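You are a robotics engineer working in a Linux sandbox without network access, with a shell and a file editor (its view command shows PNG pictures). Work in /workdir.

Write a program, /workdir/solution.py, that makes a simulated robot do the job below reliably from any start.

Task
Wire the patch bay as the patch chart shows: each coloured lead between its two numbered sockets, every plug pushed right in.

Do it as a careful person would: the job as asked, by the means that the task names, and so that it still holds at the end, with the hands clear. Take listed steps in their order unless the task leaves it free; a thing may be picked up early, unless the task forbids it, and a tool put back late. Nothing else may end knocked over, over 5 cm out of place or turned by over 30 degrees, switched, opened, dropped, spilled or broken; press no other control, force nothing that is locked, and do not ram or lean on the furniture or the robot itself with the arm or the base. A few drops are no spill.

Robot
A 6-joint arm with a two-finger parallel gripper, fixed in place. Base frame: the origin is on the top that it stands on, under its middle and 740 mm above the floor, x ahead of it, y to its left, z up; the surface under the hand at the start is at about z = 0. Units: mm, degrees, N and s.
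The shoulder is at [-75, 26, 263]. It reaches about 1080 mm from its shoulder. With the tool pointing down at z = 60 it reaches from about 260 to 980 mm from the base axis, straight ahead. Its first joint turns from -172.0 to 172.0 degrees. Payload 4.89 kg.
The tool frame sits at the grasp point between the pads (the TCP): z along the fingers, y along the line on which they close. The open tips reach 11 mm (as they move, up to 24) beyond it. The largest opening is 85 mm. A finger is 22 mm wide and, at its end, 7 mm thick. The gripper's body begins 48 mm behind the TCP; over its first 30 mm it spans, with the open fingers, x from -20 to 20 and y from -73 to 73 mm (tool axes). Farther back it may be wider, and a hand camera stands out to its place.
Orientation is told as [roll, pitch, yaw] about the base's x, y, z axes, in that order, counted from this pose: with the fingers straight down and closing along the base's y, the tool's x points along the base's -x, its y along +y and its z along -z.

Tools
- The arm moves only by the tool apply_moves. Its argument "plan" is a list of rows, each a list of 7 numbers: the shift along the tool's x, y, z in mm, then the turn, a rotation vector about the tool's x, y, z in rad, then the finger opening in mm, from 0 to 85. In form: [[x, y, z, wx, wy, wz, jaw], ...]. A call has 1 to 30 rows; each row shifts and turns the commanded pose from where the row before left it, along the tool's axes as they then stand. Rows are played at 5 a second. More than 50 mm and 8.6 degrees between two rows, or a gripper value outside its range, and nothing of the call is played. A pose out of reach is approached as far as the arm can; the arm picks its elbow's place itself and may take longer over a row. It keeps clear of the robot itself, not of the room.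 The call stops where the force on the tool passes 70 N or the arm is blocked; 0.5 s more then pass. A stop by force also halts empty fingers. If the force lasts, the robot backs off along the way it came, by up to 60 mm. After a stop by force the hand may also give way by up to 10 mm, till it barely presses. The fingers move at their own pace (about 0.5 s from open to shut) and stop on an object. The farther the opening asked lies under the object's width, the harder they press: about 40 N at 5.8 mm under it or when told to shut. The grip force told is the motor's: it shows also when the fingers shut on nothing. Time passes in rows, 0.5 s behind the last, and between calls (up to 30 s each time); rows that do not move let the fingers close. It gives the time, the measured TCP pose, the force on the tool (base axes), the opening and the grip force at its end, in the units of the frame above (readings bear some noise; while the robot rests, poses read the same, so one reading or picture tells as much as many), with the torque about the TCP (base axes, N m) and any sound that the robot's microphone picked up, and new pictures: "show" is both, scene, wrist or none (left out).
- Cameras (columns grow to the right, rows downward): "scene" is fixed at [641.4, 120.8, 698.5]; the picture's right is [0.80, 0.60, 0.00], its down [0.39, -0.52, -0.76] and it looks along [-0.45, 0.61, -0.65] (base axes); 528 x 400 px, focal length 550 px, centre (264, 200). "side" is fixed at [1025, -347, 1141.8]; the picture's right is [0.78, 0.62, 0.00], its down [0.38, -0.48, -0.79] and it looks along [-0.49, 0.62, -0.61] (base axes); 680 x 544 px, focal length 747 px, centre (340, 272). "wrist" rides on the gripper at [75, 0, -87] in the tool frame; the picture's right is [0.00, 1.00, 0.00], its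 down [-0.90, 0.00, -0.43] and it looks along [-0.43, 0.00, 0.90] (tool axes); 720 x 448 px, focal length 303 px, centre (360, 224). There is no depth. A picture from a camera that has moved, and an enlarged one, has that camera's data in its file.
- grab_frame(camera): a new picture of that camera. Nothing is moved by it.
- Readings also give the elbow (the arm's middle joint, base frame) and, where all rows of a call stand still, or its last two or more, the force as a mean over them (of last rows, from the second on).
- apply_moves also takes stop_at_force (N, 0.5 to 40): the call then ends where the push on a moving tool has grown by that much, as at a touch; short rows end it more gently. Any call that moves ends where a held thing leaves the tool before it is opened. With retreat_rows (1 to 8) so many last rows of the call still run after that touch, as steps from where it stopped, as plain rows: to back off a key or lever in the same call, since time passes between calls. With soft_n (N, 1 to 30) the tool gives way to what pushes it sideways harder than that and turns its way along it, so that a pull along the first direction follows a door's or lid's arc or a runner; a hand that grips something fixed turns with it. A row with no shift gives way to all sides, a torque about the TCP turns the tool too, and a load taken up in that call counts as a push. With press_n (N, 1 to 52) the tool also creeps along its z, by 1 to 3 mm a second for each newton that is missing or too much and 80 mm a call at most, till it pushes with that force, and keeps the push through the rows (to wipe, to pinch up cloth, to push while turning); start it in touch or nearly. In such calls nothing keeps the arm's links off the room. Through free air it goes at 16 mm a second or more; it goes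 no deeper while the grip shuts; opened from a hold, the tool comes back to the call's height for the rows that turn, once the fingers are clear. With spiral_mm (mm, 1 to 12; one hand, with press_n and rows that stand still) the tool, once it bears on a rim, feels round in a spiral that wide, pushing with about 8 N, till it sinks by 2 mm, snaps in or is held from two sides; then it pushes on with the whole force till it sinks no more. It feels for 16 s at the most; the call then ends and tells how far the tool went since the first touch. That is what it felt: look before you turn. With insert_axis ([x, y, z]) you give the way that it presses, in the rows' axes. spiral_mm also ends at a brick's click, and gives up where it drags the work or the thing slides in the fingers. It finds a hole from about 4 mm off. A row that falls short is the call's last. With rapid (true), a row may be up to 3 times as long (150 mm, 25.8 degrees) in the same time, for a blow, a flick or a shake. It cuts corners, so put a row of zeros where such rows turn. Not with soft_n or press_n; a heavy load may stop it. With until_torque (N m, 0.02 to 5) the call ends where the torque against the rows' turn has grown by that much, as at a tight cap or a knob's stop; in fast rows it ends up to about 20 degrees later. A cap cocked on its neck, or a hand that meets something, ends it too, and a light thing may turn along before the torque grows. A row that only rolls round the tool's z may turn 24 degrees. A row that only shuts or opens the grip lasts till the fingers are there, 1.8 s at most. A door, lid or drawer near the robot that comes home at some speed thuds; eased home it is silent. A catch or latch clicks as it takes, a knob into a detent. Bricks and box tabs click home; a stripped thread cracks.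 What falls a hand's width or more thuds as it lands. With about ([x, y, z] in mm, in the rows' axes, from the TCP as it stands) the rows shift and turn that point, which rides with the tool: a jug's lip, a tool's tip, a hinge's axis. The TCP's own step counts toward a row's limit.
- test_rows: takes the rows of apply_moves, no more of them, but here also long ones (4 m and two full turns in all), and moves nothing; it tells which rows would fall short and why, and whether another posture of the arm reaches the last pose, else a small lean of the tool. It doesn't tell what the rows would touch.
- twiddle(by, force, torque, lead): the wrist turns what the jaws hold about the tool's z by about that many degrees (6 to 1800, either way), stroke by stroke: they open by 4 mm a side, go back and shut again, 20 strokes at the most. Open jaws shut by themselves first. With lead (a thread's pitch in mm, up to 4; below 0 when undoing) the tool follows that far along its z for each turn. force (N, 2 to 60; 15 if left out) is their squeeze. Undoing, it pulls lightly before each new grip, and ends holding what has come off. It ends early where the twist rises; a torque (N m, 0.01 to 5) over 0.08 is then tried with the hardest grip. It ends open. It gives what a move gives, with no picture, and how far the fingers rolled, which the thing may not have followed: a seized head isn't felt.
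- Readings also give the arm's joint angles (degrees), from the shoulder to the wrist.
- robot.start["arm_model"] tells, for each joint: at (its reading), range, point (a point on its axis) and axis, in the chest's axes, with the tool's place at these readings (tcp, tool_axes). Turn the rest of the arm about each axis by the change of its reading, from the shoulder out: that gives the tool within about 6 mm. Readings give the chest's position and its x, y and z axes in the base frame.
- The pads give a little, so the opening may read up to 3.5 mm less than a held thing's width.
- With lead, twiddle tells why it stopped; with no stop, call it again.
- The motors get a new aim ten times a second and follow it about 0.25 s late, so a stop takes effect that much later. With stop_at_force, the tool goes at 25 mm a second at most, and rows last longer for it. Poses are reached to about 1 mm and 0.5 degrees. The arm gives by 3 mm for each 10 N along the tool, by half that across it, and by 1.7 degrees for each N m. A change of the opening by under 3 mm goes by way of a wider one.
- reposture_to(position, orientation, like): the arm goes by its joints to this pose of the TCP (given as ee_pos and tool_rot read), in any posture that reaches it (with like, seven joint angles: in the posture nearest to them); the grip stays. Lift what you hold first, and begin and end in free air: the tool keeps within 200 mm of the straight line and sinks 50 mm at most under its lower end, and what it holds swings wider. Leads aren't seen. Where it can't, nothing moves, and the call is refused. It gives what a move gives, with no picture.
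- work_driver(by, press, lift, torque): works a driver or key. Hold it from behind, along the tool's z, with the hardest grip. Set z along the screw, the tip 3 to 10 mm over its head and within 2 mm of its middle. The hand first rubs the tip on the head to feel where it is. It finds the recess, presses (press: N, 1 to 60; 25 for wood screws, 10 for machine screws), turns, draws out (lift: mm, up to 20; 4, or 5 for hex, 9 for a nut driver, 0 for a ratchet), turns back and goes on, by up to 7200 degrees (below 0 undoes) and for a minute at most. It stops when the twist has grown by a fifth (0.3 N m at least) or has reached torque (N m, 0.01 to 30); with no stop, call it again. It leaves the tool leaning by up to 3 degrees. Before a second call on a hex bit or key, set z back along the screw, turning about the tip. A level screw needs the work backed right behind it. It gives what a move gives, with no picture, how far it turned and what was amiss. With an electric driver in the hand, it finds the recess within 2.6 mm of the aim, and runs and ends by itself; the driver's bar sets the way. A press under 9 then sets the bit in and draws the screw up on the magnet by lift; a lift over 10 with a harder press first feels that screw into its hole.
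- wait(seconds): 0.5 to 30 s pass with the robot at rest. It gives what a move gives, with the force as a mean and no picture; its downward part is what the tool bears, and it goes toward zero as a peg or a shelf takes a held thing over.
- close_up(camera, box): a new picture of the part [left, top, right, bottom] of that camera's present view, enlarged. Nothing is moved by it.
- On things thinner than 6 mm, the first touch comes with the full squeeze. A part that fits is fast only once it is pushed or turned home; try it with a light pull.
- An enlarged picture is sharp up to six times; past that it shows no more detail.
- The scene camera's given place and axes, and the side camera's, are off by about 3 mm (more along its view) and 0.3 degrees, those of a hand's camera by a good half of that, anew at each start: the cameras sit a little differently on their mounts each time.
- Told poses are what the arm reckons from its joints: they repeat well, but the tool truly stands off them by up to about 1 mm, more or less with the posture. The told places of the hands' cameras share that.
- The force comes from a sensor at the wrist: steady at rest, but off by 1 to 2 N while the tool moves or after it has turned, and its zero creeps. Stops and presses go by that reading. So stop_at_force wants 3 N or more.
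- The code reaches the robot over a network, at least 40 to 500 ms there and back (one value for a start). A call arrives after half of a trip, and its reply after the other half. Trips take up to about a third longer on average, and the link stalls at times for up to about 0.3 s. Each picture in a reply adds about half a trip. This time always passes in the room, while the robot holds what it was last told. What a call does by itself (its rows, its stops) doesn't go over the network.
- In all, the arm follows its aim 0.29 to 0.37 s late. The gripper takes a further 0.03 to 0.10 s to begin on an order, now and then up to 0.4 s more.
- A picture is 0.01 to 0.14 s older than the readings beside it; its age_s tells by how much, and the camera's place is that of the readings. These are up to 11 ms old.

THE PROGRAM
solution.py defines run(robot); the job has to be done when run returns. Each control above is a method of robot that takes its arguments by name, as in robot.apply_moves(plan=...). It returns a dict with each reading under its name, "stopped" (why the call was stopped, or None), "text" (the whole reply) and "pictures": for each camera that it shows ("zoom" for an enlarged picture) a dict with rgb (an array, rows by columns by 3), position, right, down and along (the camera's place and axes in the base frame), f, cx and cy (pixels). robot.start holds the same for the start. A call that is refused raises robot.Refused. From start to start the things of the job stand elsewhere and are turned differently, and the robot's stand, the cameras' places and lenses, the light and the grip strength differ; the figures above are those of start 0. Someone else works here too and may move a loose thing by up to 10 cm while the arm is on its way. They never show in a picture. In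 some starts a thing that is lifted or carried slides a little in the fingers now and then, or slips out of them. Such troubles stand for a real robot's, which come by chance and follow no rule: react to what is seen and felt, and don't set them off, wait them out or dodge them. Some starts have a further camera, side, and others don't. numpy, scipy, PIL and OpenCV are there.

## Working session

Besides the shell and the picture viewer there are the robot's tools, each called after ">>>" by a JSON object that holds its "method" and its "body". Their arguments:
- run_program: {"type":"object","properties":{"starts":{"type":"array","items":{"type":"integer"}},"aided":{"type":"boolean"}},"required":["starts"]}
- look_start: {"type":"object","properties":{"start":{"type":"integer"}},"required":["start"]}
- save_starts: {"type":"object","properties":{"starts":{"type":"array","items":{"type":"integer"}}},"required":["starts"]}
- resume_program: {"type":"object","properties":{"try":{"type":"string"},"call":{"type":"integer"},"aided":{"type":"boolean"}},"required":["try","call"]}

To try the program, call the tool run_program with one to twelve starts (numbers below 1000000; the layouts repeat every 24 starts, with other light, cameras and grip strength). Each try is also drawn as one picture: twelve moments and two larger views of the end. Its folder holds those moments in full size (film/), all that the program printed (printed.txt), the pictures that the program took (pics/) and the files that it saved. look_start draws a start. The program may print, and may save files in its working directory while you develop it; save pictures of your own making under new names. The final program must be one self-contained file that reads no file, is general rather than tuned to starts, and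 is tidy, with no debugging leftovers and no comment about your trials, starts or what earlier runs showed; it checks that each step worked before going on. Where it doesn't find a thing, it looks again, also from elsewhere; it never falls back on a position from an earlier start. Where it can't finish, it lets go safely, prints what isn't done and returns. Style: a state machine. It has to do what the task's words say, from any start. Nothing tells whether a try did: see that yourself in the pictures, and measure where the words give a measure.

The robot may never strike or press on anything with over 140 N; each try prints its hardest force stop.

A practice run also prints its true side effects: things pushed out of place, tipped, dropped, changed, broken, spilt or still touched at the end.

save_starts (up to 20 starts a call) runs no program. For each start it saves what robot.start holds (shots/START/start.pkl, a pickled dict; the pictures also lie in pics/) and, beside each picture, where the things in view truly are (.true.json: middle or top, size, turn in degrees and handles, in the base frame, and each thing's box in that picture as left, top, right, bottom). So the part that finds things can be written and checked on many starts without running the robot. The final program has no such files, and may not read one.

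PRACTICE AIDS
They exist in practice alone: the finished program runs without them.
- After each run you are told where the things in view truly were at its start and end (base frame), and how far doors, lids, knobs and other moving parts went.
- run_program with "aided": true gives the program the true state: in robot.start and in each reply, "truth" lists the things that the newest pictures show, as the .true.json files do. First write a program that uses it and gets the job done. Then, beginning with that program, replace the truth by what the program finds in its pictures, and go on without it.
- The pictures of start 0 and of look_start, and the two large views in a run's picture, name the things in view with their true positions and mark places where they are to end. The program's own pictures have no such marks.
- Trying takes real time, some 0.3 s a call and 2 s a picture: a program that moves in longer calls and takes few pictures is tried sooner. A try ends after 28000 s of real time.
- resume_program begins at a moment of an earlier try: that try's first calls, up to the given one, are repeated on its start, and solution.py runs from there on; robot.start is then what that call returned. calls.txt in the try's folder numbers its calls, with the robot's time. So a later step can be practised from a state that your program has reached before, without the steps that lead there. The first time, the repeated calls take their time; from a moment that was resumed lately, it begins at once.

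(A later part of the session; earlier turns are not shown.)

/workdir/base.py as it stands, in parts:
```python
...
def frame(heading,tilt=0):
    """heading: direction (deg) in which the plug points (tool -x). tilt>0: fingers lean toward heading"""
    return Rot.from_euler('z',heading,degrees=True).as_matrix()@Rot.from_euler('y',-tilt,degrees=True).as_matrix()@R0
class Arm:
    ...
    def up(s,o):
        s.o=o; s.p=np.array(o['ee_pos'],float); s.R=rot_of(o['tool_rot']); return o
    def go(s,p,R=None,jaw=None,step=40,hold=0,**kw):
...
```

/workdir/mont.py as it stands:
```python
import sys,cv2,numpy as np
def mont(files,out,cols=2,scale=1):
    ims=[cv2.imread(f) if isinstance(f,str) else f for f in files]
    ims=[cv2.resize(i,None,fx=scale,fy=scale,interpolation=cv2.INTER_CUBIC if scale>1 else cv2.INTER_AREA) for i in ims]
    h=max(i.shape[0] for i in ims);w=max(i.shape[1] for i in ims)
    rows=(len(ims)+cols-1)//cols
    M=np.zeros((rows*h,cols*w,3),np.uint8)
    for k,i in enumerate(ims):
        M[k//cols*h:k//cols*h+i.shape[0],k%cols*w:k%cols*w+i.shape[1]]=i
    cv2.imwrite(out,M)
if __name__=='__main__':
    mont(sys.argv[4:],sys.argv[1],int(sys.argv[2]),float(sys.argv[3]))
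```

View /workdir/tmp/a.png

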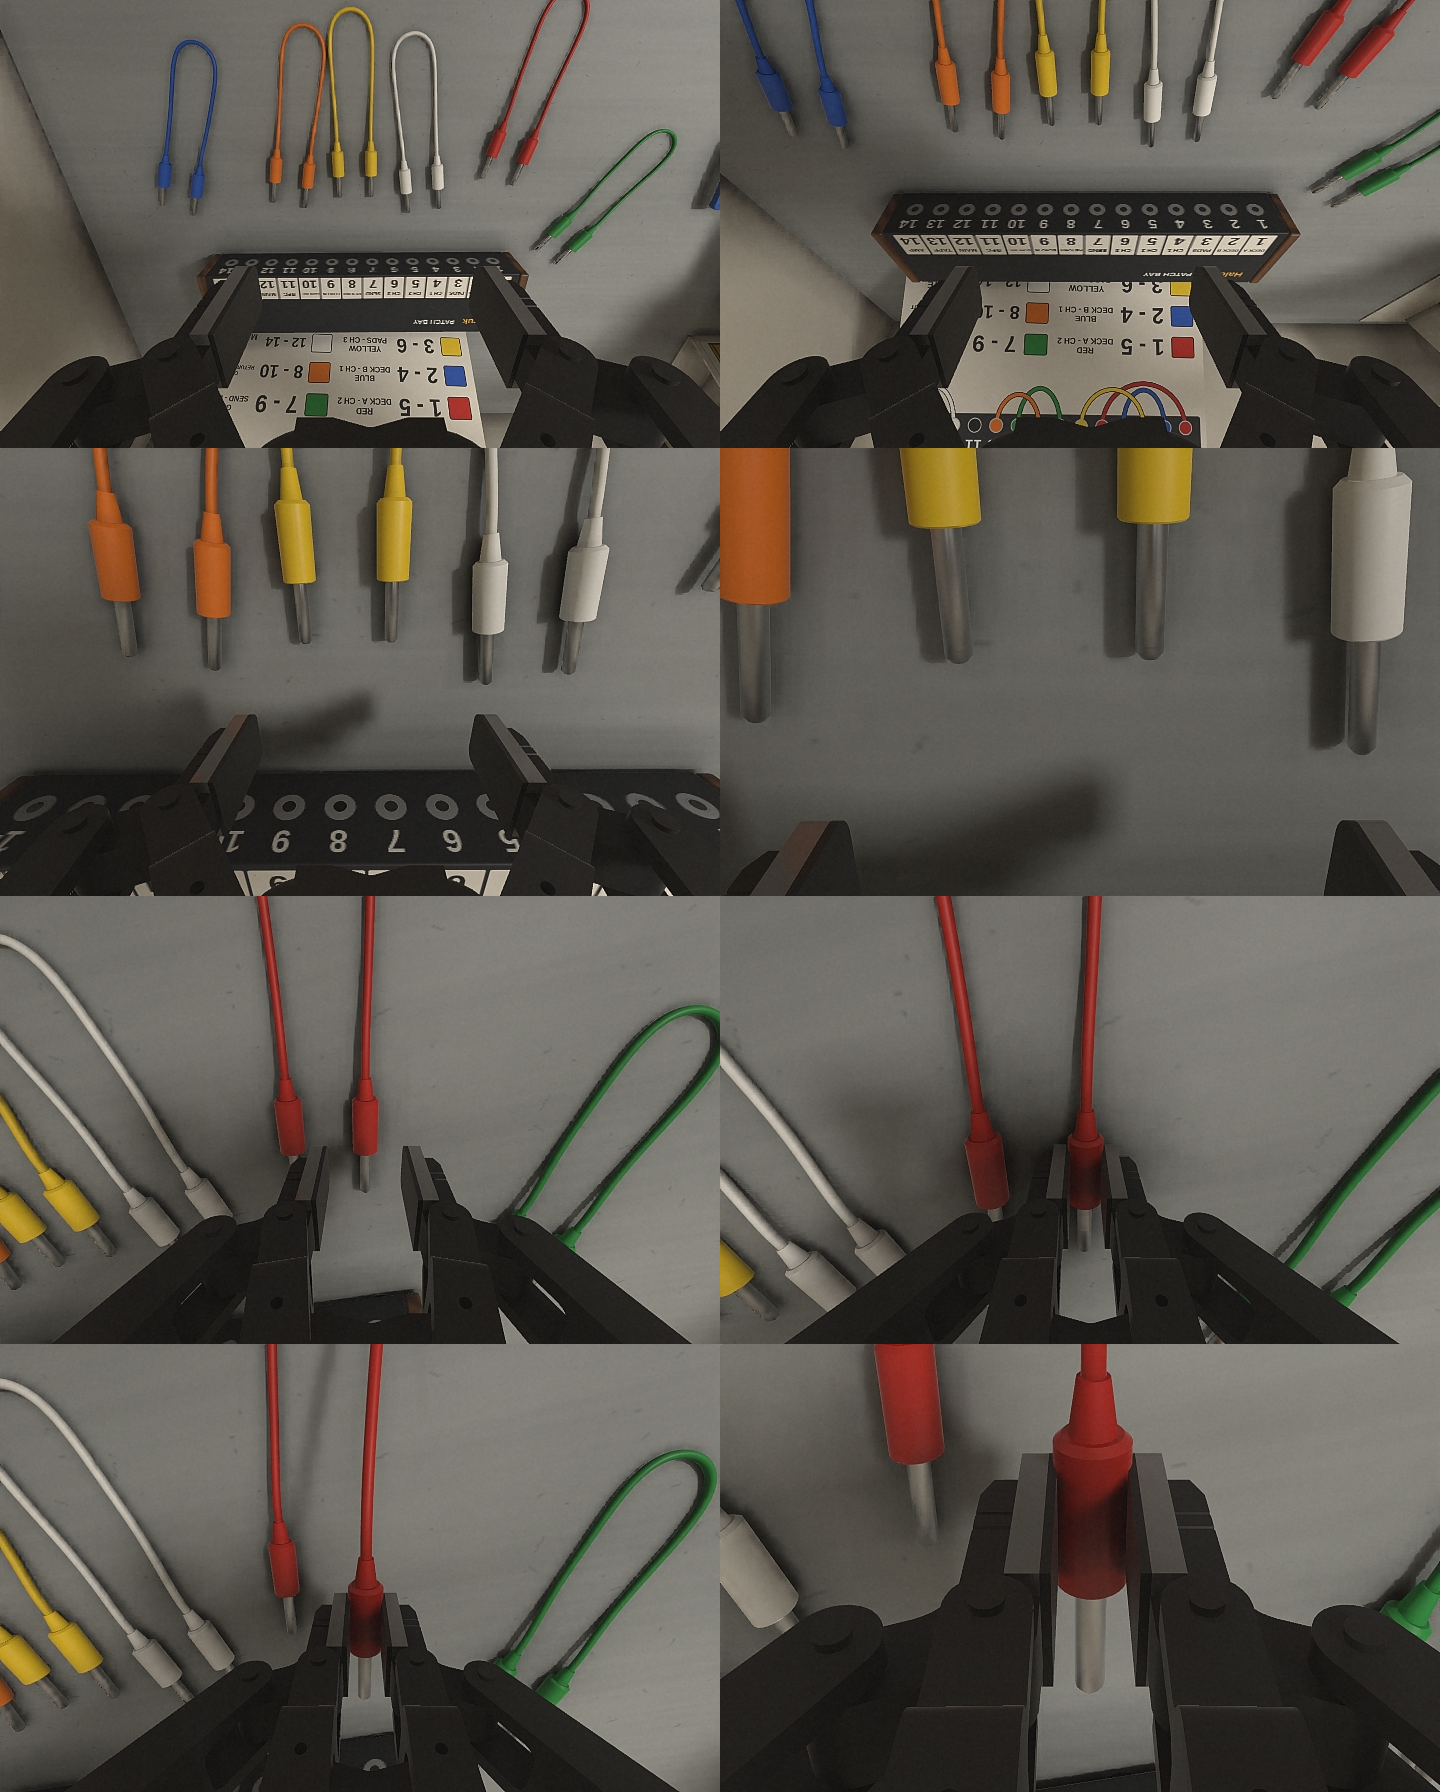

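View /workdir/runs/004_start0/film.png

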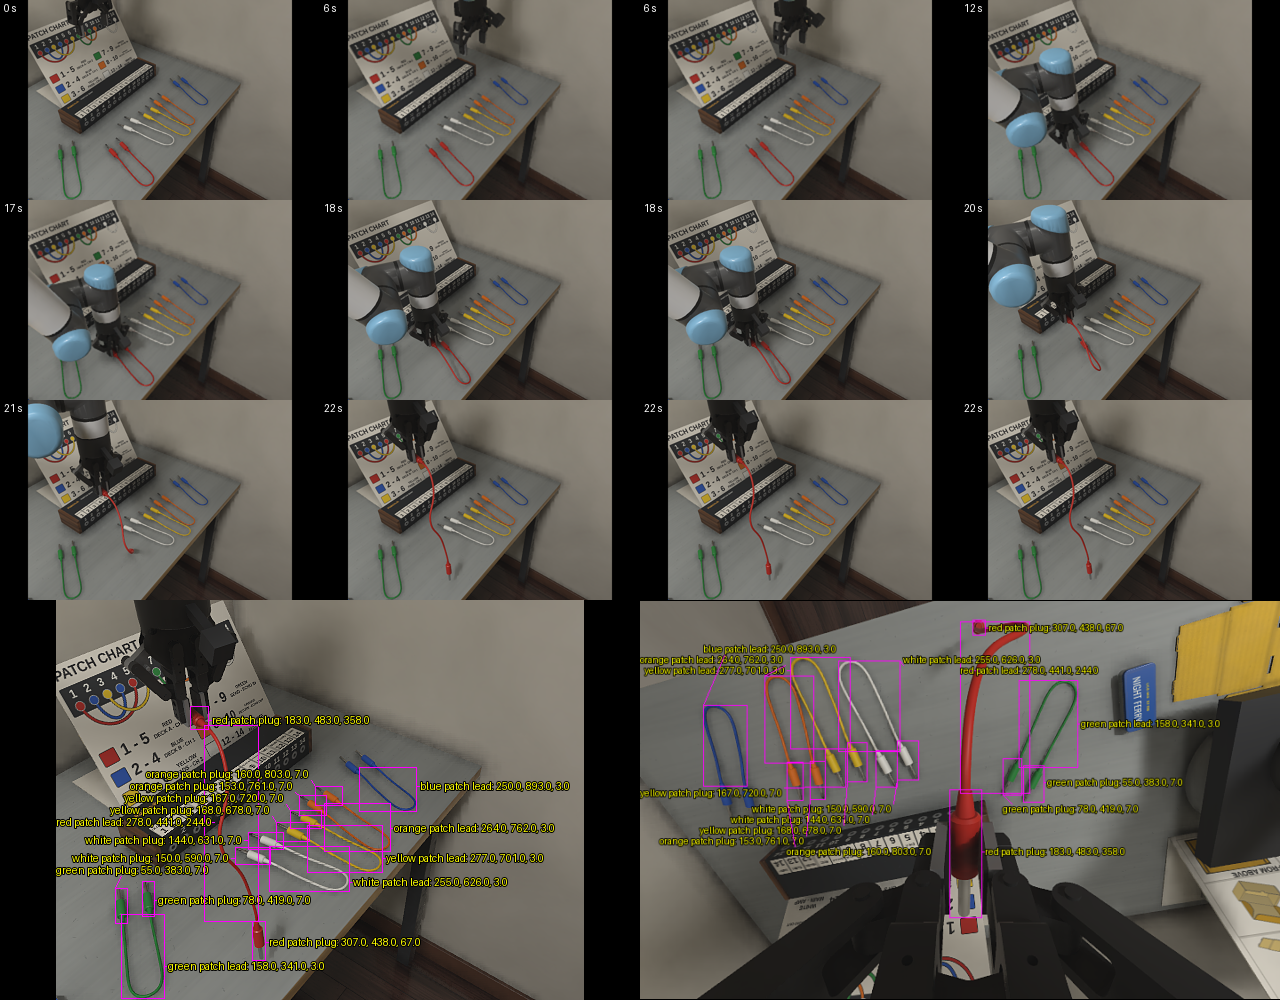

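```bash
cd /workdir; cat > dev.py <<'E'
import numpy as np, cv2, json, pickle, glob
def load(path):
    path=path.replace('.png','')
    d=json.load(open(path+'.json'))
    for k in ('position','right','down','along'): d[k]=np.array(d[k],float)
    d['rgb']=cv2.imread(path+'.png')[:,:,::-1].copy()
    return d
def ray(c,u,v):
    r=c['along']+c['right']*(u-c['cx'])/c['f']+c['down']*(v-c['cy'])/c['f']; return r/np.linalg.norm(r)
def onz(c,u,v,z):
    r=ray(c,u,v); return c['position']+r*(z-c['position'][2])/r[2]
def proj(c,P):
    d=np.asarray(P,float)-c['position']; z=d@c['along']
    return np.stack([c['cx']+c['f']*(d@c['right'])/z,c['cy']+c['f']*(d@c['down'])/z],-1)
def tri(obs):
    A=np.zeros((3,3));b=np.zeros(3)
    for c,u,v in obs:
        r=ray(c,u,v);M=np.eye(3)-np.outer(r,r);A+=M;b+=M@c['position']
    return np.linalg.solve(A,b)
def rect(c,o,ex,ey,xr,yr,s):
    X,Y=np.meshgrid(np.arange(xr[0],xr[1],1/s),np.arange(yr[0],yr[1],1/s))
    P=np.array(o,float)+X[...,None]*np.array(ex,float)+Y[...,None]*np.array(ey,float)
    uv=(proj(c,P)-0.5).astype(np.float32)
    return cv2.remap(c['rgb'],uv[...,0],uv[...,1],cv2.INTER_CUBIC)
def save(p,rgb): cv2.imwrite(p,np.ascontiguousarray(rgb[:,:,::-1]) if rgb.ndim==3 else rgb)
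E
python3 -c "
from dev import *
np.set_printoptions(precision=1,suppress=True)
d='runs/004_start0/pics/'
a,b,c,z=[load(d+n) for n in('004_wrist','006_wrist','008_wrist','009_zoom')]
s8=tri([(b,1071.5-720,210),(c,340,806-448)]);s7=tri([(b,1098-720,210),(c,391,806-448)]);s1=tri([(b,1254-720,210),(c,696,804-448)]);s14=tri([(b,915-720,210),(c,35,807-448)])
print(s1,s7,s8,s14)
print('tip',onz(z,1150-720,659-448,7),'front',onz(z,1117-720,514-448,7),onz(z,1190-720,514-448,7))
print('white', onz(c,486,684-448,7),onz(c,472,630-448,7),onz(c,472,565-448,7),onz(c,491,533-448,7))
x=s8[0]
im1=rect(b,[x,0,0],[0,1,0],[0,0,-1],(460,930),(-70,10),3)
im2=rect(b,[0,0,54],[0,1,0],[1,0,0],(460,930),(x-100,x+10),3)
im3=rect(load('shots/0/pics/000_wrist'),[0,0,54],[0,1,0],[1,0,0],(460,930),(x-100,x+10),3)
im4=rect(c,[x,0,0],[0,1,0],[0,0,-1],(640,757.5),(-60,5),12)[::2,::2]
im5=rect(c,[0,0,7],[1,0,0],[0,1,0],(105,222.5),(665,730),6)
save('tmp/a.png',np.vstack([im1,im2,im3,np.hstack([im4,im5])]))
"
```

```text
[ 48.  506.8  30.4] [ 17.6 669.7   4.1] [ 35.2 701.4  19.6] [ 47.2 867.   30.4]
tip [134.4 674.9   7. ] front [164.9 682.8   7. ] [164.9 668.3   7. ]
white [111.  624.2   7. ] [140.4 636.2   7. ] [170.1 641.    7. ] [182.9 635.    7. ]
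```

View /workdir/tmp/a.png

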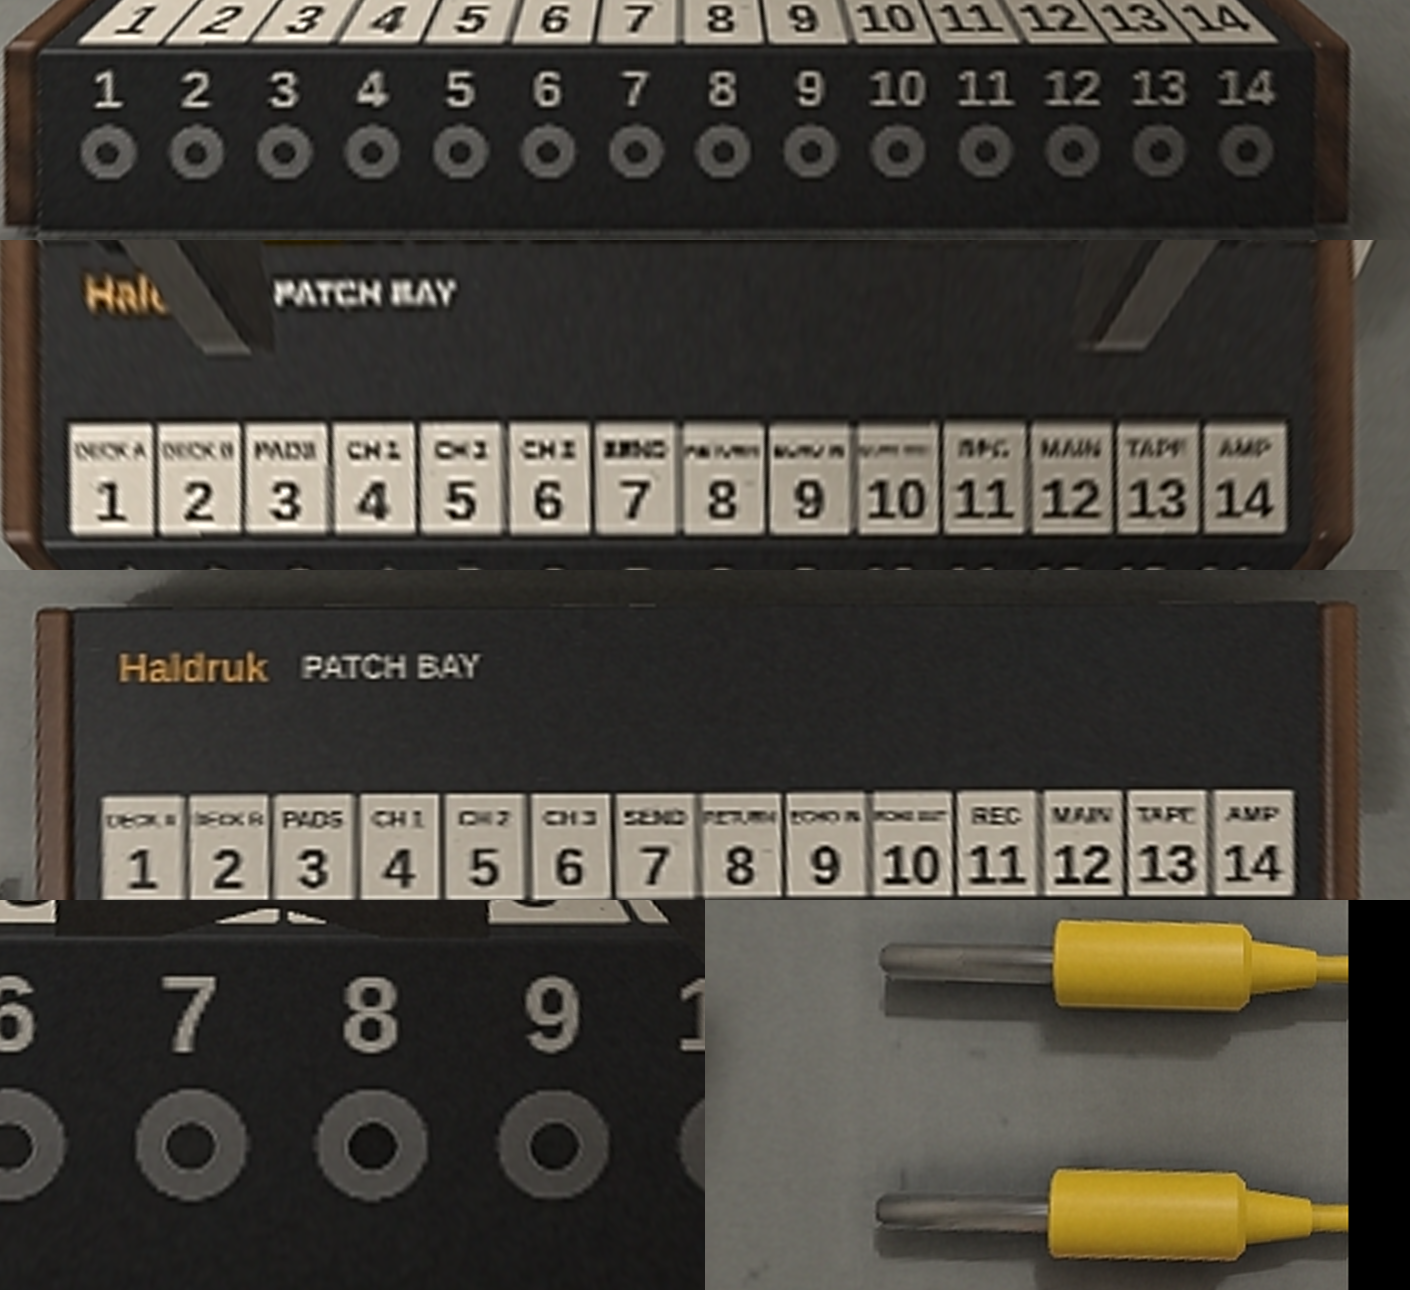

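```bash
cd /workdir; cat base.py > solution.py; cat >> solution.py <<'E'
def run(robot):
    a=Arm(robot)
    a.go([150,690,330],frame(90))
    a.go([200,690,300],frame(179.9))
    for p,h,t in [([200,690,260],180,75),([150,690,230],180,90),([180,690,200],180,25),([170,690,130],180,45),([150,560,100],150,35),([150,820,100],210,35),([130,690,70],180,35),([130,560,70],180,35),([130,820,70],180,35),([40,690,230],180,0)]:
        a.go(p,frame(h,t),hold=2,show='wrist')
    a.go([130,690,70],frame(180,35),hold=2)
    robot.close_up(camera='wrist',box=[300,150,420,225])
    a.go([100,690,70],frame(135,35),hold=2,show='wrist')
    robot.close_up(camera='wrist',box=[240,150,480,300])
    # touch the face with closed fingers
    a.go([80,686,70],frame(180),jaw=14)
    a.go([80,686,40],frame(180))
    o=a.go([50,686,40],frame(180),step=2,stop_at_force=4)
    for i in range(6):
        o=robot.apply_moves(plan=[[-1,0,0,0,0,0,14],[0,0,0,0,0,0,14],[0,0,0,0,0,0,14]]);a.up(o);print(o['ee_pos'],o['tool_rot'],o['mean force'])
    o=robot.apply_moves(plan=[[0,0,0,0,0,0,14],[0,0,0,0,0,0,14]]);a.up(o);print(o['ee_pos'],o['mean force'])
    o=robot.apply_moves(plan=[[20,0,0,0,0,0,14],[0,0,0,0,0,0,14],[0,0,0,0,0,0,14]]);a.up(o);print(o['ee_pos'],o['mean force'])
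    for i in range(4):
        o=robot.apply_moves(plan=[[0,0,0,0,0,0,14],[0,0,0,0,0,0,14]]);a.up(o);print(o['ee_pos'],o['tool_rot'],o['mean force'])
    for i in range(6):
        o=robot.apply_moves(plan=[[0,.3,0,0,0,0,14],[0,0,0,0,0,0,14]]);a.up(o);print(o['ee_pos'],o['tool_rot'])
    a.go([80,686,100],frame(180))
    a.go([10,686,100],frame(180))
    o=a.go([10,686,60],frame(180),step=2,stop_at_force=4)
    a.go([10,686,100],frame(180))
    a.go([80,686,100],frame(180))
    a.go([80,686,40],frame(180))
    o=a.go([80,686,10],frame(180),step=2,stop_at_force=4)
    a.go([80,686,100],frame(180))
    print(robot.test_rows(plan=[[0,-350,70,0,0,0,14]]))
    print(robot.test_rows(plan=[[0,-250,70,0,0,0,14]]))
    print(robot.test_rows(plan=[[0,0,0,0,0,-1.5,14]]))
    print(robot.test_rows(plan=[[0,500,70,0,0,0,14]]))
E
python3 -c "
import pickle,json,numpy as np
for i in range(24):
    T=json.load(open(f'shots/{i}/pics/000_side.true.json'))['things']
    o=[]
    for t in T:
        if t['name'] in('blue patch lead','green patch lead','orange patch lead'):
            c=[c for c in t['corners'] if c[2]>5]
            o.append((t['name'][0],[int(np.hypot(k[0]-60,k[1])) for k in c]))
    print(i,o)
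"
```

```text
0 [('g', [401, 364]), ('o', [807, 765]), ('b', [945, 905])]
1 [('g', [466, 429]), ('o', [839, 821]), ('b', [984, 946])]
2 [('g', [285, 244]), ('o', [730, 697]), ('b', [846, 812])]
3 [('g', [479, 437]), ('o', [800, 841, 798, 771]), ('b', [970, 932])]
4 [('g', [261, 219]), ('o', [631, 591]), ('b', [811, 771])]
5 [('g', [483, 444]), ('o', [932, 895]), ('b', [960, 918])]
6 [('g', [286, 252]), ('o', [804, 765]), ('b', [814, 772])]
7 [('g', [303, 261]), ('o', [715, 711, 682, 686]), ('b', [826, 783])]
8 [('g', [319, 277]), ('o', [722, 680]), ('b', [847, 807])]
9 [('g', [485, 444]), ('o', [894, 853]), ('b', [940, 903])]
10 [('g', [308, 270]), ('o', [727, 695]), ('b', [768, 792, 752])]
11 [('g', [381, 341]), ('o', [858, 816]), ('b', [979, 938])]
12 [('g', [356, 322]), ('o', [706, 665]), ('b', [883, 853])]
13 [('g', [365, 323]), ('o', [835, 794]), ('b', [958, 916])]
14 [('g', [363, 322]), ('o', [738, 697]), ('b', [851, 810])]
15 [('g', [282, 241]), ('o', [754, 713]), ('b', [836, 797])]
16 [('g', [488, 454]), ('o', [882, 840]), ('b', [960, 919])]
17 [('g', [451, 409]), ('o', [854, 816]), ('b', [969, 928])]
18 [('g', [312, 275]), ('o', [768, 727]), ('b', [920, 878])]
19 [('g', [429, 387]), ('o', [878, 836]), ('b', [989, 946])]
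20 [('g', [365, 326]), ('o', [734, 692]), ('b', [828, 788])]
21 [('g', [405, 372]), ('o', [804, 762]), ('b', [949, 914])]
22 [('g', [402, 360]), ('o', [898, 856]), ('b', [987, 945])]
23 [('g', [447, 407]), ('o', [822, 783]), ('b', [918, 877])]
```

>>> {"method": "run_program", "body": {"starts": [0], "aided": true}}

```text
start 0: the program ran to its end; ended at 73 s after 49 calls; force stops 0; side effects: none; picture: runs/005_start0/film.png
truly, at the start (base frame, mm): green patch lead middle [158.0, 341.0, 3.0]; green patch plug middle [55.0, 383.0, 7.0], turned 57.0 degrees; green patch plug middle [78.0, 419.0, 7.0], turned 57.0 degrees; red patch lead middle [294.0, 481.0, 3.0]; red patch plug middle [183.0, 484.0, 7.0], turned 77.0 degrees; red patch plug middle [192.0, 525.0, 7.0], turned 77.0 degrees; white patch lead middle [255.0, 626.0, 3.0]; white patch plug middle [150.0, 590.0, 7.0], turned 98.0 degrees; white patch plug middle [144.0, 631.0, 7.0], turned 98.0 degrees; yellow patch lead middle [277.0, 701.0, 3.0]; yellow patch plug middle [168.0, 678.0, 7.0], turned 91.0 degrees; yellow patch plug middle [167.0, 720.0, 7.0], turned 91.0 degrees; orange patch lead middle [264.0, 762.0, 3.0]; orange patch plug middle [153.0, 761.0, 7.0], turned 80.0 degrees; orange patch plug middle [160.0, 803.0, 7.0], turned 80.0 degrees; blue patch lead middle [250.0, 893.0, 3.0]
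truly, at the end (base frame, mm): green patch lead middle [158.0, 341.0, 3.0]; green patch plug middle [55.0, 383.0, 7.0], turned 57.0 degrees; green patch plug middle [78.0, 419.0, 7.0], turned 57.0 degrees; red patch lead middle [294.0, 481.0, 3.0]; red patch plug middle [183.0, 484.0, 7.0], turned 77.0 degrees; red patch plug middle [192.0, 525.0, 7.0], turned 77.0 degrees; white patch lead middle [255.0, 626.0, 3.0]; white patch plug middle [150.0, 590.0, 7.0], turned 98.0 degrees; white patch plug middle [144.0, 631.0, 7.0], turned 98.0 degrees; yellow patch lead middle [277.0, 701.0, 3.0]; yellow patch plug middle [168.0, 678.0, 7.0], turned 91.0 degrees; yellow patch plug middle [167.0, 720.0, 7.0], turned 91.0 degrees; orange patch lead middle [264.0, 762.0, 3.0]; orange patch plug middle [153.0, 761.0, 7.0], turned 80.0 degrees; orange patch plug middle [160.0, 803.0, 7.0], turned 80.0 degrees; blue patch lead middle [250.0, 893.0, 3.0]
.0] degrees about the base axes)", 'truth': [{'name': 'green patch lead', 'centre': [158.0, 341.0, 3.0], 'corners': [[217.0, 321.0, 2.0], [108.0, 399.0, 7.0], [85.0, 364.0, 7.0], [201.0, 296.0, 2.0]], 'top_z': 7.0}, {'name': 'green patch plug', 'centre': [55.0, 383.0, 7.0], 'size': [14.0, 14.0, 70.0], 'yaw': 57.0, 'tilt': 90, 'foot_top_z': [0.0, 14.0]}, {'name': 'green patch plug', 'centre': [78.0, 419.0, 7.0], 'size': [14.0, 14.0, 70.0], 'yaw': 57.0, 'tilt': 90, 'foot_top_z': [0.0, 14.0]}, {'name': 'red patch lead', 'centre': [294.0, 481.0, 3.0], 'corners': [[356.0, 482.0, 2.0], [227.0, 518.0, 7.0], [218.0, 477.0, 7.0], [350.0, 454.0, 2.0]], 'top_z': 7.0}, {'name': 'red patch plug', 'centre': [183.0, 484.0, 7.0], 'size': [14.0, 14.0, 70.0], 'yaw': 77.0, 'tilt': 90, 'foot_top_z': [0.0, 14.0]}, {'name': 'red patch plug', 'centre':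 [192.0, 525.0, 7.0], 'size': [14.0, 14.0, 70.0], 'yaw': 77.0, 'tilt': 90, 'foot_top_z': [0.0, 14.0]}, {'name': 'white patch lead', 'centre': [255.0, 626.0, 3.0], 'corners': [[317.0, 620.0, 2.0], [313.0, 649.0, 2.0], [180.0, 636.0, 7.0], [186.0, 595.0, 7.0]], 'top_z': 7.0}, {'name': 'white patch plug', 'centre': [150.0, 590.0, 7.0], 'size': [14.0, 14.0, 70.0], 'yaw': 98.0, 'tilt': 90, 'foot_top_z': [0.0, 14.0]}, {'name': 'white patch plug', 'centre': [144.0, 631.0, 7.0], 'size': [14.0, 14.0, 70.0], 'yaw': 98.0, 'tilt': 90, 'foot_top_z': [0.0, 14.0]}, {'name': 'yellow patch lead', 'centre': [277.0, 701.0, 3.0], 'corners': [[338.0, 688.0, 2.0], [337.0, 717.0, 2.0], [203.0, 721.0, 7.0], [204.0, 679.0, 7.0]], 'top_z': 7.0}, {'name': 'yellow patch plug', 'centre': [168.0, 678.0, 7.0], 'size': [14.0, 14.0, 70.0], 'yaw': 91.0, 'tilt': 90, 'foot_top_z': [0.0, 14.0]}, {'name': 'yellow patch plug', 'centre': [167.0, 720.0, 7.0], 'size': [14.0, 14.0, 70.0], 'yaw': 91.0, 'tilt': 90, 'foot_top_z': [0.0, 14.0]}, {'name': 'orange patch lead', 'centre': [264.0, 762.0, 3.0], 'corners': [[326.0, 765.0, 2.0], [196.0, 796.0, 7.0], [188.0, 755.0, 7.0], [321.0, 737.0, 2.0]], 'top_z': 7.0}, {'name': 'orange patch plug', 'centre': [153.0, 761.0, 7.0], 'size': [14.0, 14.0, 70.0], 'yaw': 80.0, 'tilt': 90, 'foot_top_z': [0.0, 14.0]}, {'name': 'orange patch plug', 'centre': [160.0, 803.0, 7.0], 'size': [14.0, 14.0, 70.0], 'yaw': 80.0, 'tilt': 90, 'foot_top_z': [0.0, 14.0]}, {'name': 'blue patch lead', 'centre': [250.0, 893.0, 3.0], 'corners': [[312.0, 886.0, 2.0], [189.0, 937.0, 7.0], [174.0, 898.0, 7.0], [302.0, 859.0, 2.0]], 'top_z': 7.0}], 'pictures': {}}
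```

```bash
cd /workdir/runs/005_start0; sed "s/'truth.*//" printed.txt | cut -c1-420 | sed 's/stopped in row.*got/STOP/; s/ real.*//'; python3 ../../mont.py ../../tmp/a.png 3 0.75 $(ls pics/*wrist.png pics/*zoom*.png | sort | sed -n '2,3p;5,14p'); ls pics/*.png | tr '\n' ' '
```

```text
go [150 690 330] -> [149.9, 690.2, 329.4] [0.1, 0.2, 90.1] F [3.4, 0.4, -3.3] w 85.2 0.1 None t 3.1
go [200 690 300] -> [200.1, 690.2, 299.9] [-0.2, -0.1, 179.8] F [4.6, 1.0, -4.0] w 85.2 0.2 None t 6.2
go [200 690 260] -> [199.9, 690.3, 260.8] [0.7, -74.7, 179.0] F [3.5, 1.4, -2.5] w 85.2 0.1 None t 9.3
go [150 690 230] -> [158.4, 689.8, 234.6] [6.6, -86.7, 173.5] F [3.2, 1.4, -2.2] w 85.2 0.1 None t 10.4
go [180 690 200] -> [179.5, 689.7, 199.5] [0.2, -25.3, 179.9] F [4.6, 1.3, -4.1] w 85.2 0.0 None t 13.2
go [170 690 130] -> [170.6, 690.3, 131.0] [-0.4, -44.6, -179.7] F [4.3, 1.1, -3.6] w 85.2 0.1 None t 15.1
go [150 560 100] -> [150.0, 559.7, 99.5] [0.2, -35.0, 149.9] F [4.1, 1.7, -3.6] w 85.2 0.2 None t 17.0
go [150 820 100] -> [149.4, 818.2, 99.9] [-0.3, -34.7, -149.9] F [4.5, 1.2, -3.8] w 85.2 0.1 None t 20.2
go [130 690  70] -> [130.2, 691.4, 71.6] [0.5, -35.3, 179.8] F [4.5, 1.4, -3.8] w 85.2 0.0 None t 22.4
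go [130 560  70] -> [130.1, 560.5, 69.4] [-0.1, -35.0, 180.0] F [4.8, 1.5, -3.7] w 85.2 0.2 None t 24.3
go [130 820  70] -> [129.4, 820.1, 70.1] [0.0, -35.0, 180.0] F [4.6, 1.3, -4.1] w 85.2 0.0 None t 26.8
go [ 40 690 230] -> [40.2, 689.7, 229.9] [-0.2, 0.0, -179.9] F [5.1, 1.3, -4.7] w 85.2 0.0 None t 29.2
go [130 690  70] -> [130.4, 689.7, 69.7] [0.1, -35.1, 179.9] F [4.5, 1.2, -3.8] w 85.2 0.0 None t 31.3
go [100 690  70] -> [99.9, 690.0, 70.6] [0.1, -34.8, 134.9] F [4.7, 1.5, -3.8] w 85.2 0.0 None t 33.8
go [ 80 686  70] -> [80.5, 686.2, 69.8] [-0.1, 0.0, -179.9] F [5.6, 0.8, -4.5] w 13.6 0.2 None t 36.3
go [ 80 686  40] -> [79.8, 686.0, 39.7] [0.0, -0.1, 180.0] F [5.3, 0.8, -4.4] w 13.6 0.0 None t 37.2
go [ 50 686  40] -> [59.8, 685.5, 39.2] [0.0, -0.1, -180.0] F [1.2, 0.0, -0.1] w 13.6 0.0 STOP t 40.3
[59.7, 685.6, 39.2] [-0.1, -0.2, -179.9] [4.52, -0.51, -0.3]
[59.7, 685.6, 39.2] [-0.1, -0.2, -179.9] [4.6, -0.53, -0.33]
[59.7, 685.7, 39.2] [-0.1, -0.2, -179.8] [8.76, -1.3, -0.2]
[59.7, 685.6, 39.2] [0.0, -0.2, -179.9] [11.1, 0.87, -2.76]
[59.6, 685.7, 39.2] [-0.1, -0.3, -179.8] [14.64, -0.14, -0.58]
[59.6, 685.7, 39.2] [-0.1, -0.4, -179.8] [14.73, -0.06, -0.68]
[59.6, 685.7, 39.2] [14.72, -0.06, -0.63]
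[74.1, 685.9, 39.6] [0.02, 0.13, -0.28]
[74.1, 685.8, 39.6] [0.0, -0.1, 180.0] [0.01, 0.16, -0.64]
[74.1, 685.8, 39.6] [0.0, -0.1, 180.0] [0.02, 0.25, -0.63]
[74.1, 685.8, 39.6] [0.0, -0.1, 180.0] [0.05, 0.22, -0.69]
[74.1, 685.8, 39.6] [0.0, -0.1, 180.0] [0.0, 0.24, -0.71]
[74.1, 685.9, 39.6] [0.0, -0.1, 180.0]
[74.1, 685.8, 39.6] [0.0, -0.1, 180.0]
[73.9, 684.5, 39.7] [0.0, -0.1, 180.0]
[73.9, 684.5, 39.6] [0.0, -0.1, 180.0]
[73.9, 684.5, 39.6] [0.0, -0.1, 180.0]
[73.9, 684.5, 39.6] [0.0, -0.1, 180.0]
go [ 80 686 100] -> [79.4, 685.4, 100.0] [0.1, 0.3, 180.0] F [0.1, 0.2, -0.6] w 13.6 0.0 None t 62.5
go [ 10 686 100] -> [9.7, 686.0, 99.5] [-0.2, 0.1, 179.9] F [0.4, 0.3, 0.1] w 13.6 0.2 None t 63.6
go [ 10 686  60] -> [10.3, 686.1, 85.8] [-0.2, 0.0, 179.9] F [-0.3, -0.1, 0.9] w 14.0 0.1 STOP t 66.1
go [ 10 686 100] -> [10.0, 686.0, 99.9] [0.1, -0.4, 179.9] F [-0.6, 0.0, -0.2] w 13.6 0.1 None t 67.0
go [ 80 686 100] -> [80.4, 686.7, 100.3] [0.2, 0.1, 179.9] F [-0.6, 0.0, 0.0] w 13.6 0.1 None t 68.1
go [ 80 686  40] -> [79.2, 686.0, 39.7] [0.0, -0.1, -179.5] F [-0.7, 0.2, 0.0] w 13.6 0.1 None t 69.2
go [ 80 686  10] -> [80.4, 686.1, 23.9] [-0.3, 0.3, 179.9] F [-0.1, 0.0, 1.1] w 13.6 0.0 STOP t 71.8
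go [ 80 686 100] -> [80.3, 685.5, 99.8] [0.0, -0.1, 179.9] F [-0.1, 0.3, -0.4] w 13.6 0.1 None t 72.9
{'stopped': None, 'text': 'would fall short: row 1 (row 1: joint 3 at its end (1 is at the shoulder); short by 112.0 mm and 0.0 degrees; no clear posture reaches the last pose from here)', 'would fall short': 'row 1 (row 1: joint 3 at its end (1 is at the shoulder); short by 112.0 mm and 0.0 degrees; no clear posture reaches the last pose from here)', 
{'stopped': None, 'text': 'would fall short: row 1 (row 1: joint 3 at its end (1 is at the shoulder); short by 9.0 mm and 0.0 degrees; no clear posture reaches the last pose from here; it does with the tool turned by [30.0, 0.0, 0.0] degrees about the base axes)', 'would fall short': 'row 1 (row 1: joint 3 at its end (1 is at the shoulder); short by 9.0 mm and 0.0 degrees; no clear posture reaches the last pose from 
{'stopped': None, 'text': 'would fall short: row 1 (row 1: joint 6 at its end (1 is at the shoulder); short by 1.0 mm and 14.0 degrees; another posture of the arm reaches the last pose)', 'would fall short': 'row 1 (row 1: joint 6 at its end (1 is at the shoulder); short by 1.0 mm and 14.0 degrees; another posture of the arm reaches the last pose)', 
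{'stopped': None, 'text': "would fall short: row 1 (row 1: the arm would meet the robot's body; short by 95.0 mm and 0.0 degrees; no clear posture reaches the last pose from here; it does with the tool turned by [-11.0, -11.0, 0.0] degrees about the base axes)", 'would fall short': "row 1 (row 1: the arm would meet the robot's body; short by 95.0 mm and 0.0 degrees; no clear posture reaches the last pose from here; i
pics/000_scene.png pics/000_side.png pics/000_wrist.png pics/004_wrist.png pics/005_wrist.png pics/006_wrist.png pics/008_wrist.png pics/009_wrist.png pics/010_wrist.png pics/012_wrist.png pics/013_wrist.png pics/014_wrist.png pics/016_wrist.png pics/018_zoom.png pics/019_wrist.png pics/021_zoom.png 
```

View /workdir/tmp/a.png

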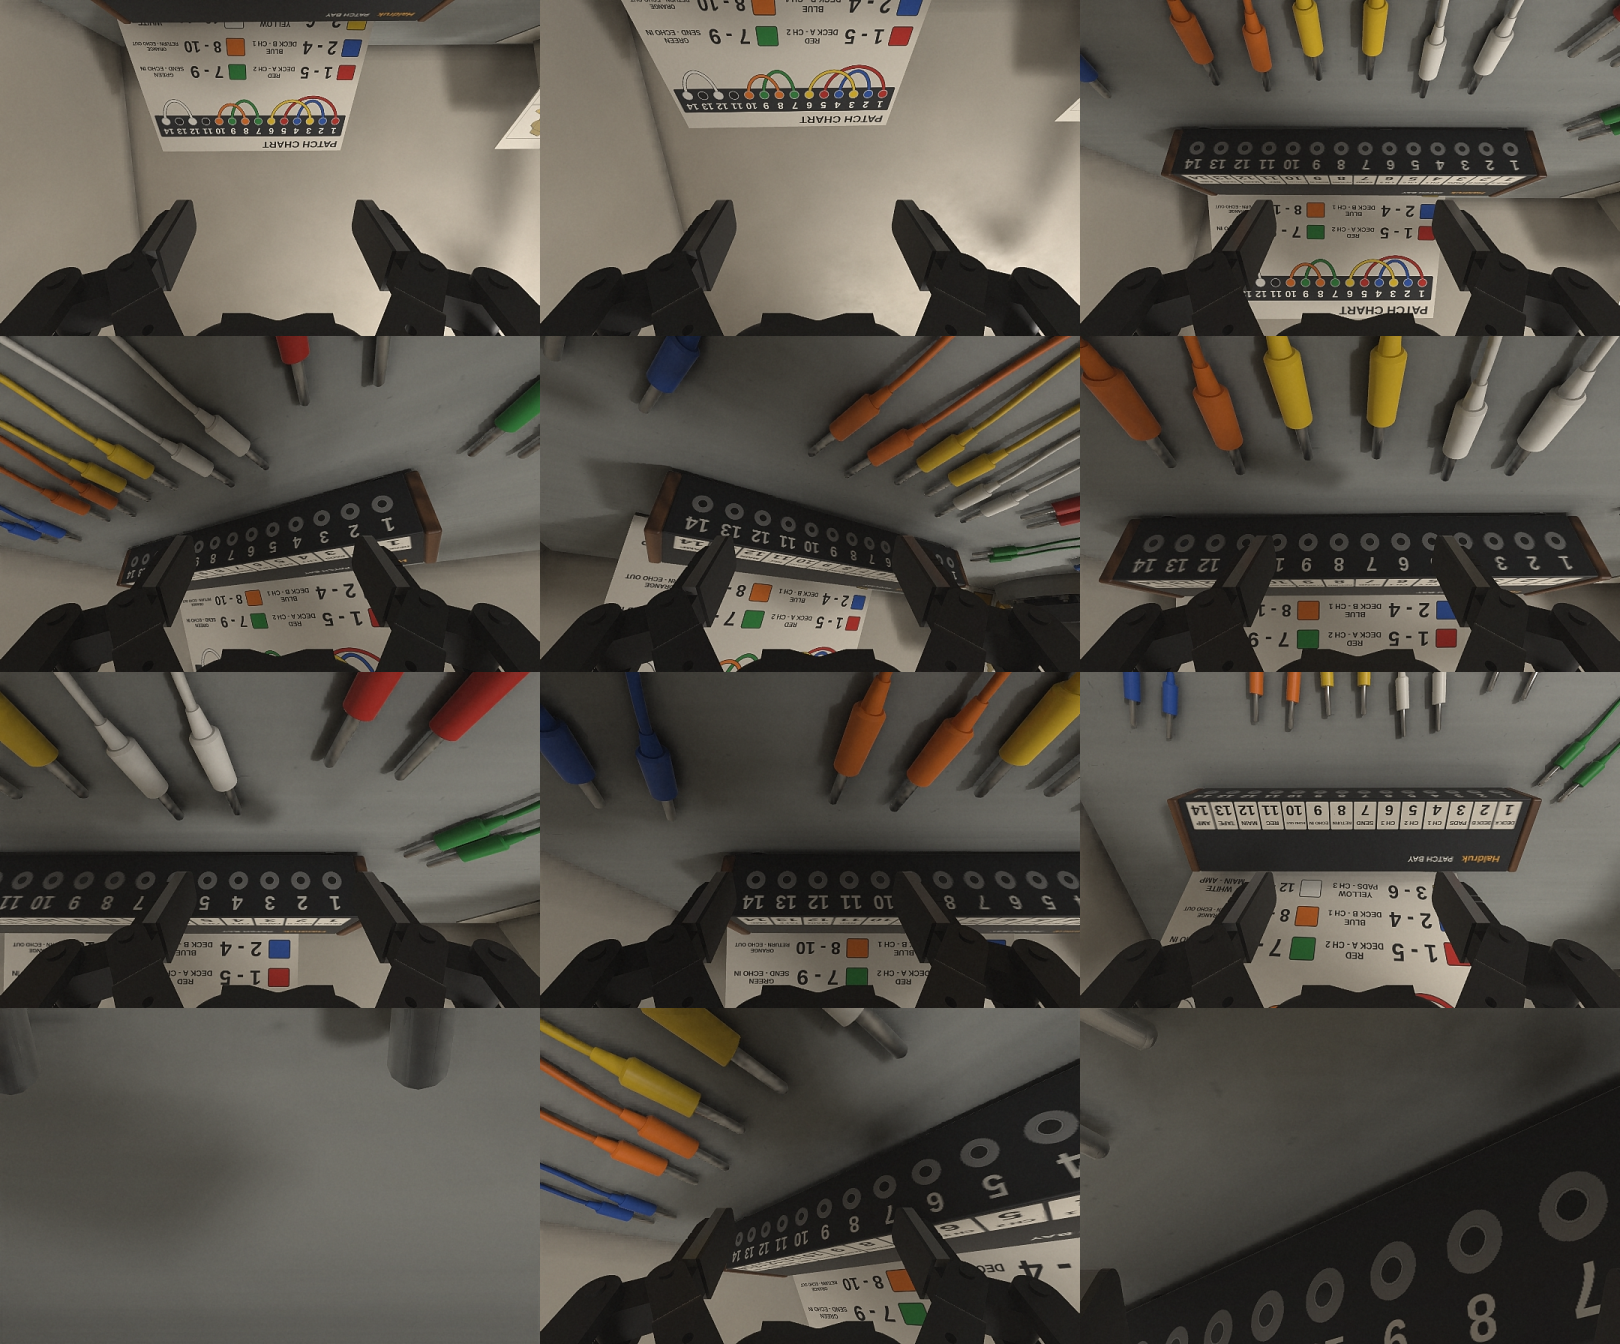

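```bash
cd /workdir; cat > cal.py <<'E'
from dev import *
from scipy.optimize import least_squares
from scipy.spatial.transform import Rotation as Rot
np.set_printoptions(precision=2,suppress=True)
d='runs/005_start0/pics/'
obs=[]
S=4
yy,xx=np.mgrid[-44:45,-44:45]/S; r=np.hypot(xx,yy)
T=cv2.GaussianBlur(((r>3.6)&(r<8.5)).astype(np.float32),(0,0),1.5)
for n in ['006_wrist','008_wrist','009_wrist','010_wrist','012_wrist','013_wrist','014_wrist','019_wrist','021_zoom','../../004_start0/pics/008_wrist']:
    c=load(d+n);k0=0
    for k in range(14):
        P=np.array([48,687+(k-6.5)*28,30.])
        uv=proj(c,P)
        if not(15<uv[0]<705 and 15<uv[1]<435): continue
        g=rect(c,P,[0,1,0],[0,0,-1],(-15,15.1),(-15,15.1),S).mean(2).astype(np.float32)
        m=cv2.matchTemplate(g,T,cv2.TM_CCOEFF_NORMED); j,i=np.unravel_index(m.argmax(),m.shape)
        if m.max()<0.8 or min(i,j)==0 or max(i,j)==len(m)-1: continue
        sub=lambda a,b,c_:(a-c_)/(2*(a-2*b+c_))
        Q=P+np.array([0,(i+sub(*m[j,i-1:i+2])-16)/S,-(j+sub(*m[j-1:j+2,i])-16)/S])
        obs.append((c,k,proj(c,Q),n));k0+=1
    print(n,k0)
def res(x):
    o=[]
    for c,k,uv,n in obs:
        A=np.array([c['right'],c['down'],c['along']]).T
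        A2=A@Rot.from_rotvec(np.radians(x[8:11])).as_matrix()
        c2=dict(c,position=c['position']+A@x[5:8],right=A2[:,0],down=A2[:,1],along=A2[:,2],f=c['f']*(1+x[11]/100))
        a=np.radians(x[2]);P=np.array([x[0]-np.sin(a)*(k-6.5)*x[3],x[1]+np.cos(a)*(k-6.5)*x[3],x[4]])
        o+=list((proj(c2,P)-uv)*303/c['f'])
    return np.r_[o,x[5:8]/1*0.3,x[8:11]/0.15*0.3,x[11]*1]
s=least_squares(res,[48,687,0,28,30,0,0,0,0,0,0,0]);print(s.x,s.fun.std())
rr=s.fun[:-7].reshape(-1,2)
for n in sorted(set(o[3] for o in obs)):
    q=rr[[o[3]==n for o in obs]];print(n,q.mean(0),q.std(0))
c=load(d+'021_zoom');x=s.x
im=rect(c,[x[0],x[1]-14,x[4]],[0,1,0],[0,0,-1],(-15,45),(-15,15),12)
im=np.clip(im*3.,0,255).astype(np.uint8);im[::60]=255;im[:,::60]=255
save('tmp/a.png',im)
E
python3 cal.py
```

```text
006_wrist 14
008_wrist 14
009_wrist 9
010_wrist 10
012_wrist 10
013_wrist 10
014_wrist 9
019_wrist 7
021_zoom 4
../../004_start0/pics/008_wrist 6
[ 45.95 689.07   0.17  27.99  29.79  -1.42   1.68  -1.24   0.27  -0.16
  -0.03   0.27] 0.18442735793237824
../../004_start0/pics/008_wrist [-0.26  0.21] [0.23 0.04]
006_wrist [-0.03 -0.01] [0.06 0.04]
008_wrist [ 0.   -0.01] [0.04 0.06]
009_wrist [ 0.26 -0.09] [0.09 0.13]
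010_wrist [0.03 0.06] [0.16 0.11]
012_wrist [-0.08 -0.18] [0.1  0.07]
013_wrist [ 0.08 -0.25] [0.07 0.05]
014_wrist [0.2  0.11] [0.11 0.04]
019_wrist [-0.18  0.15] [0.12 0.14]
021_zoom [-0.18  0.25] [0.15 0.1 ]
```

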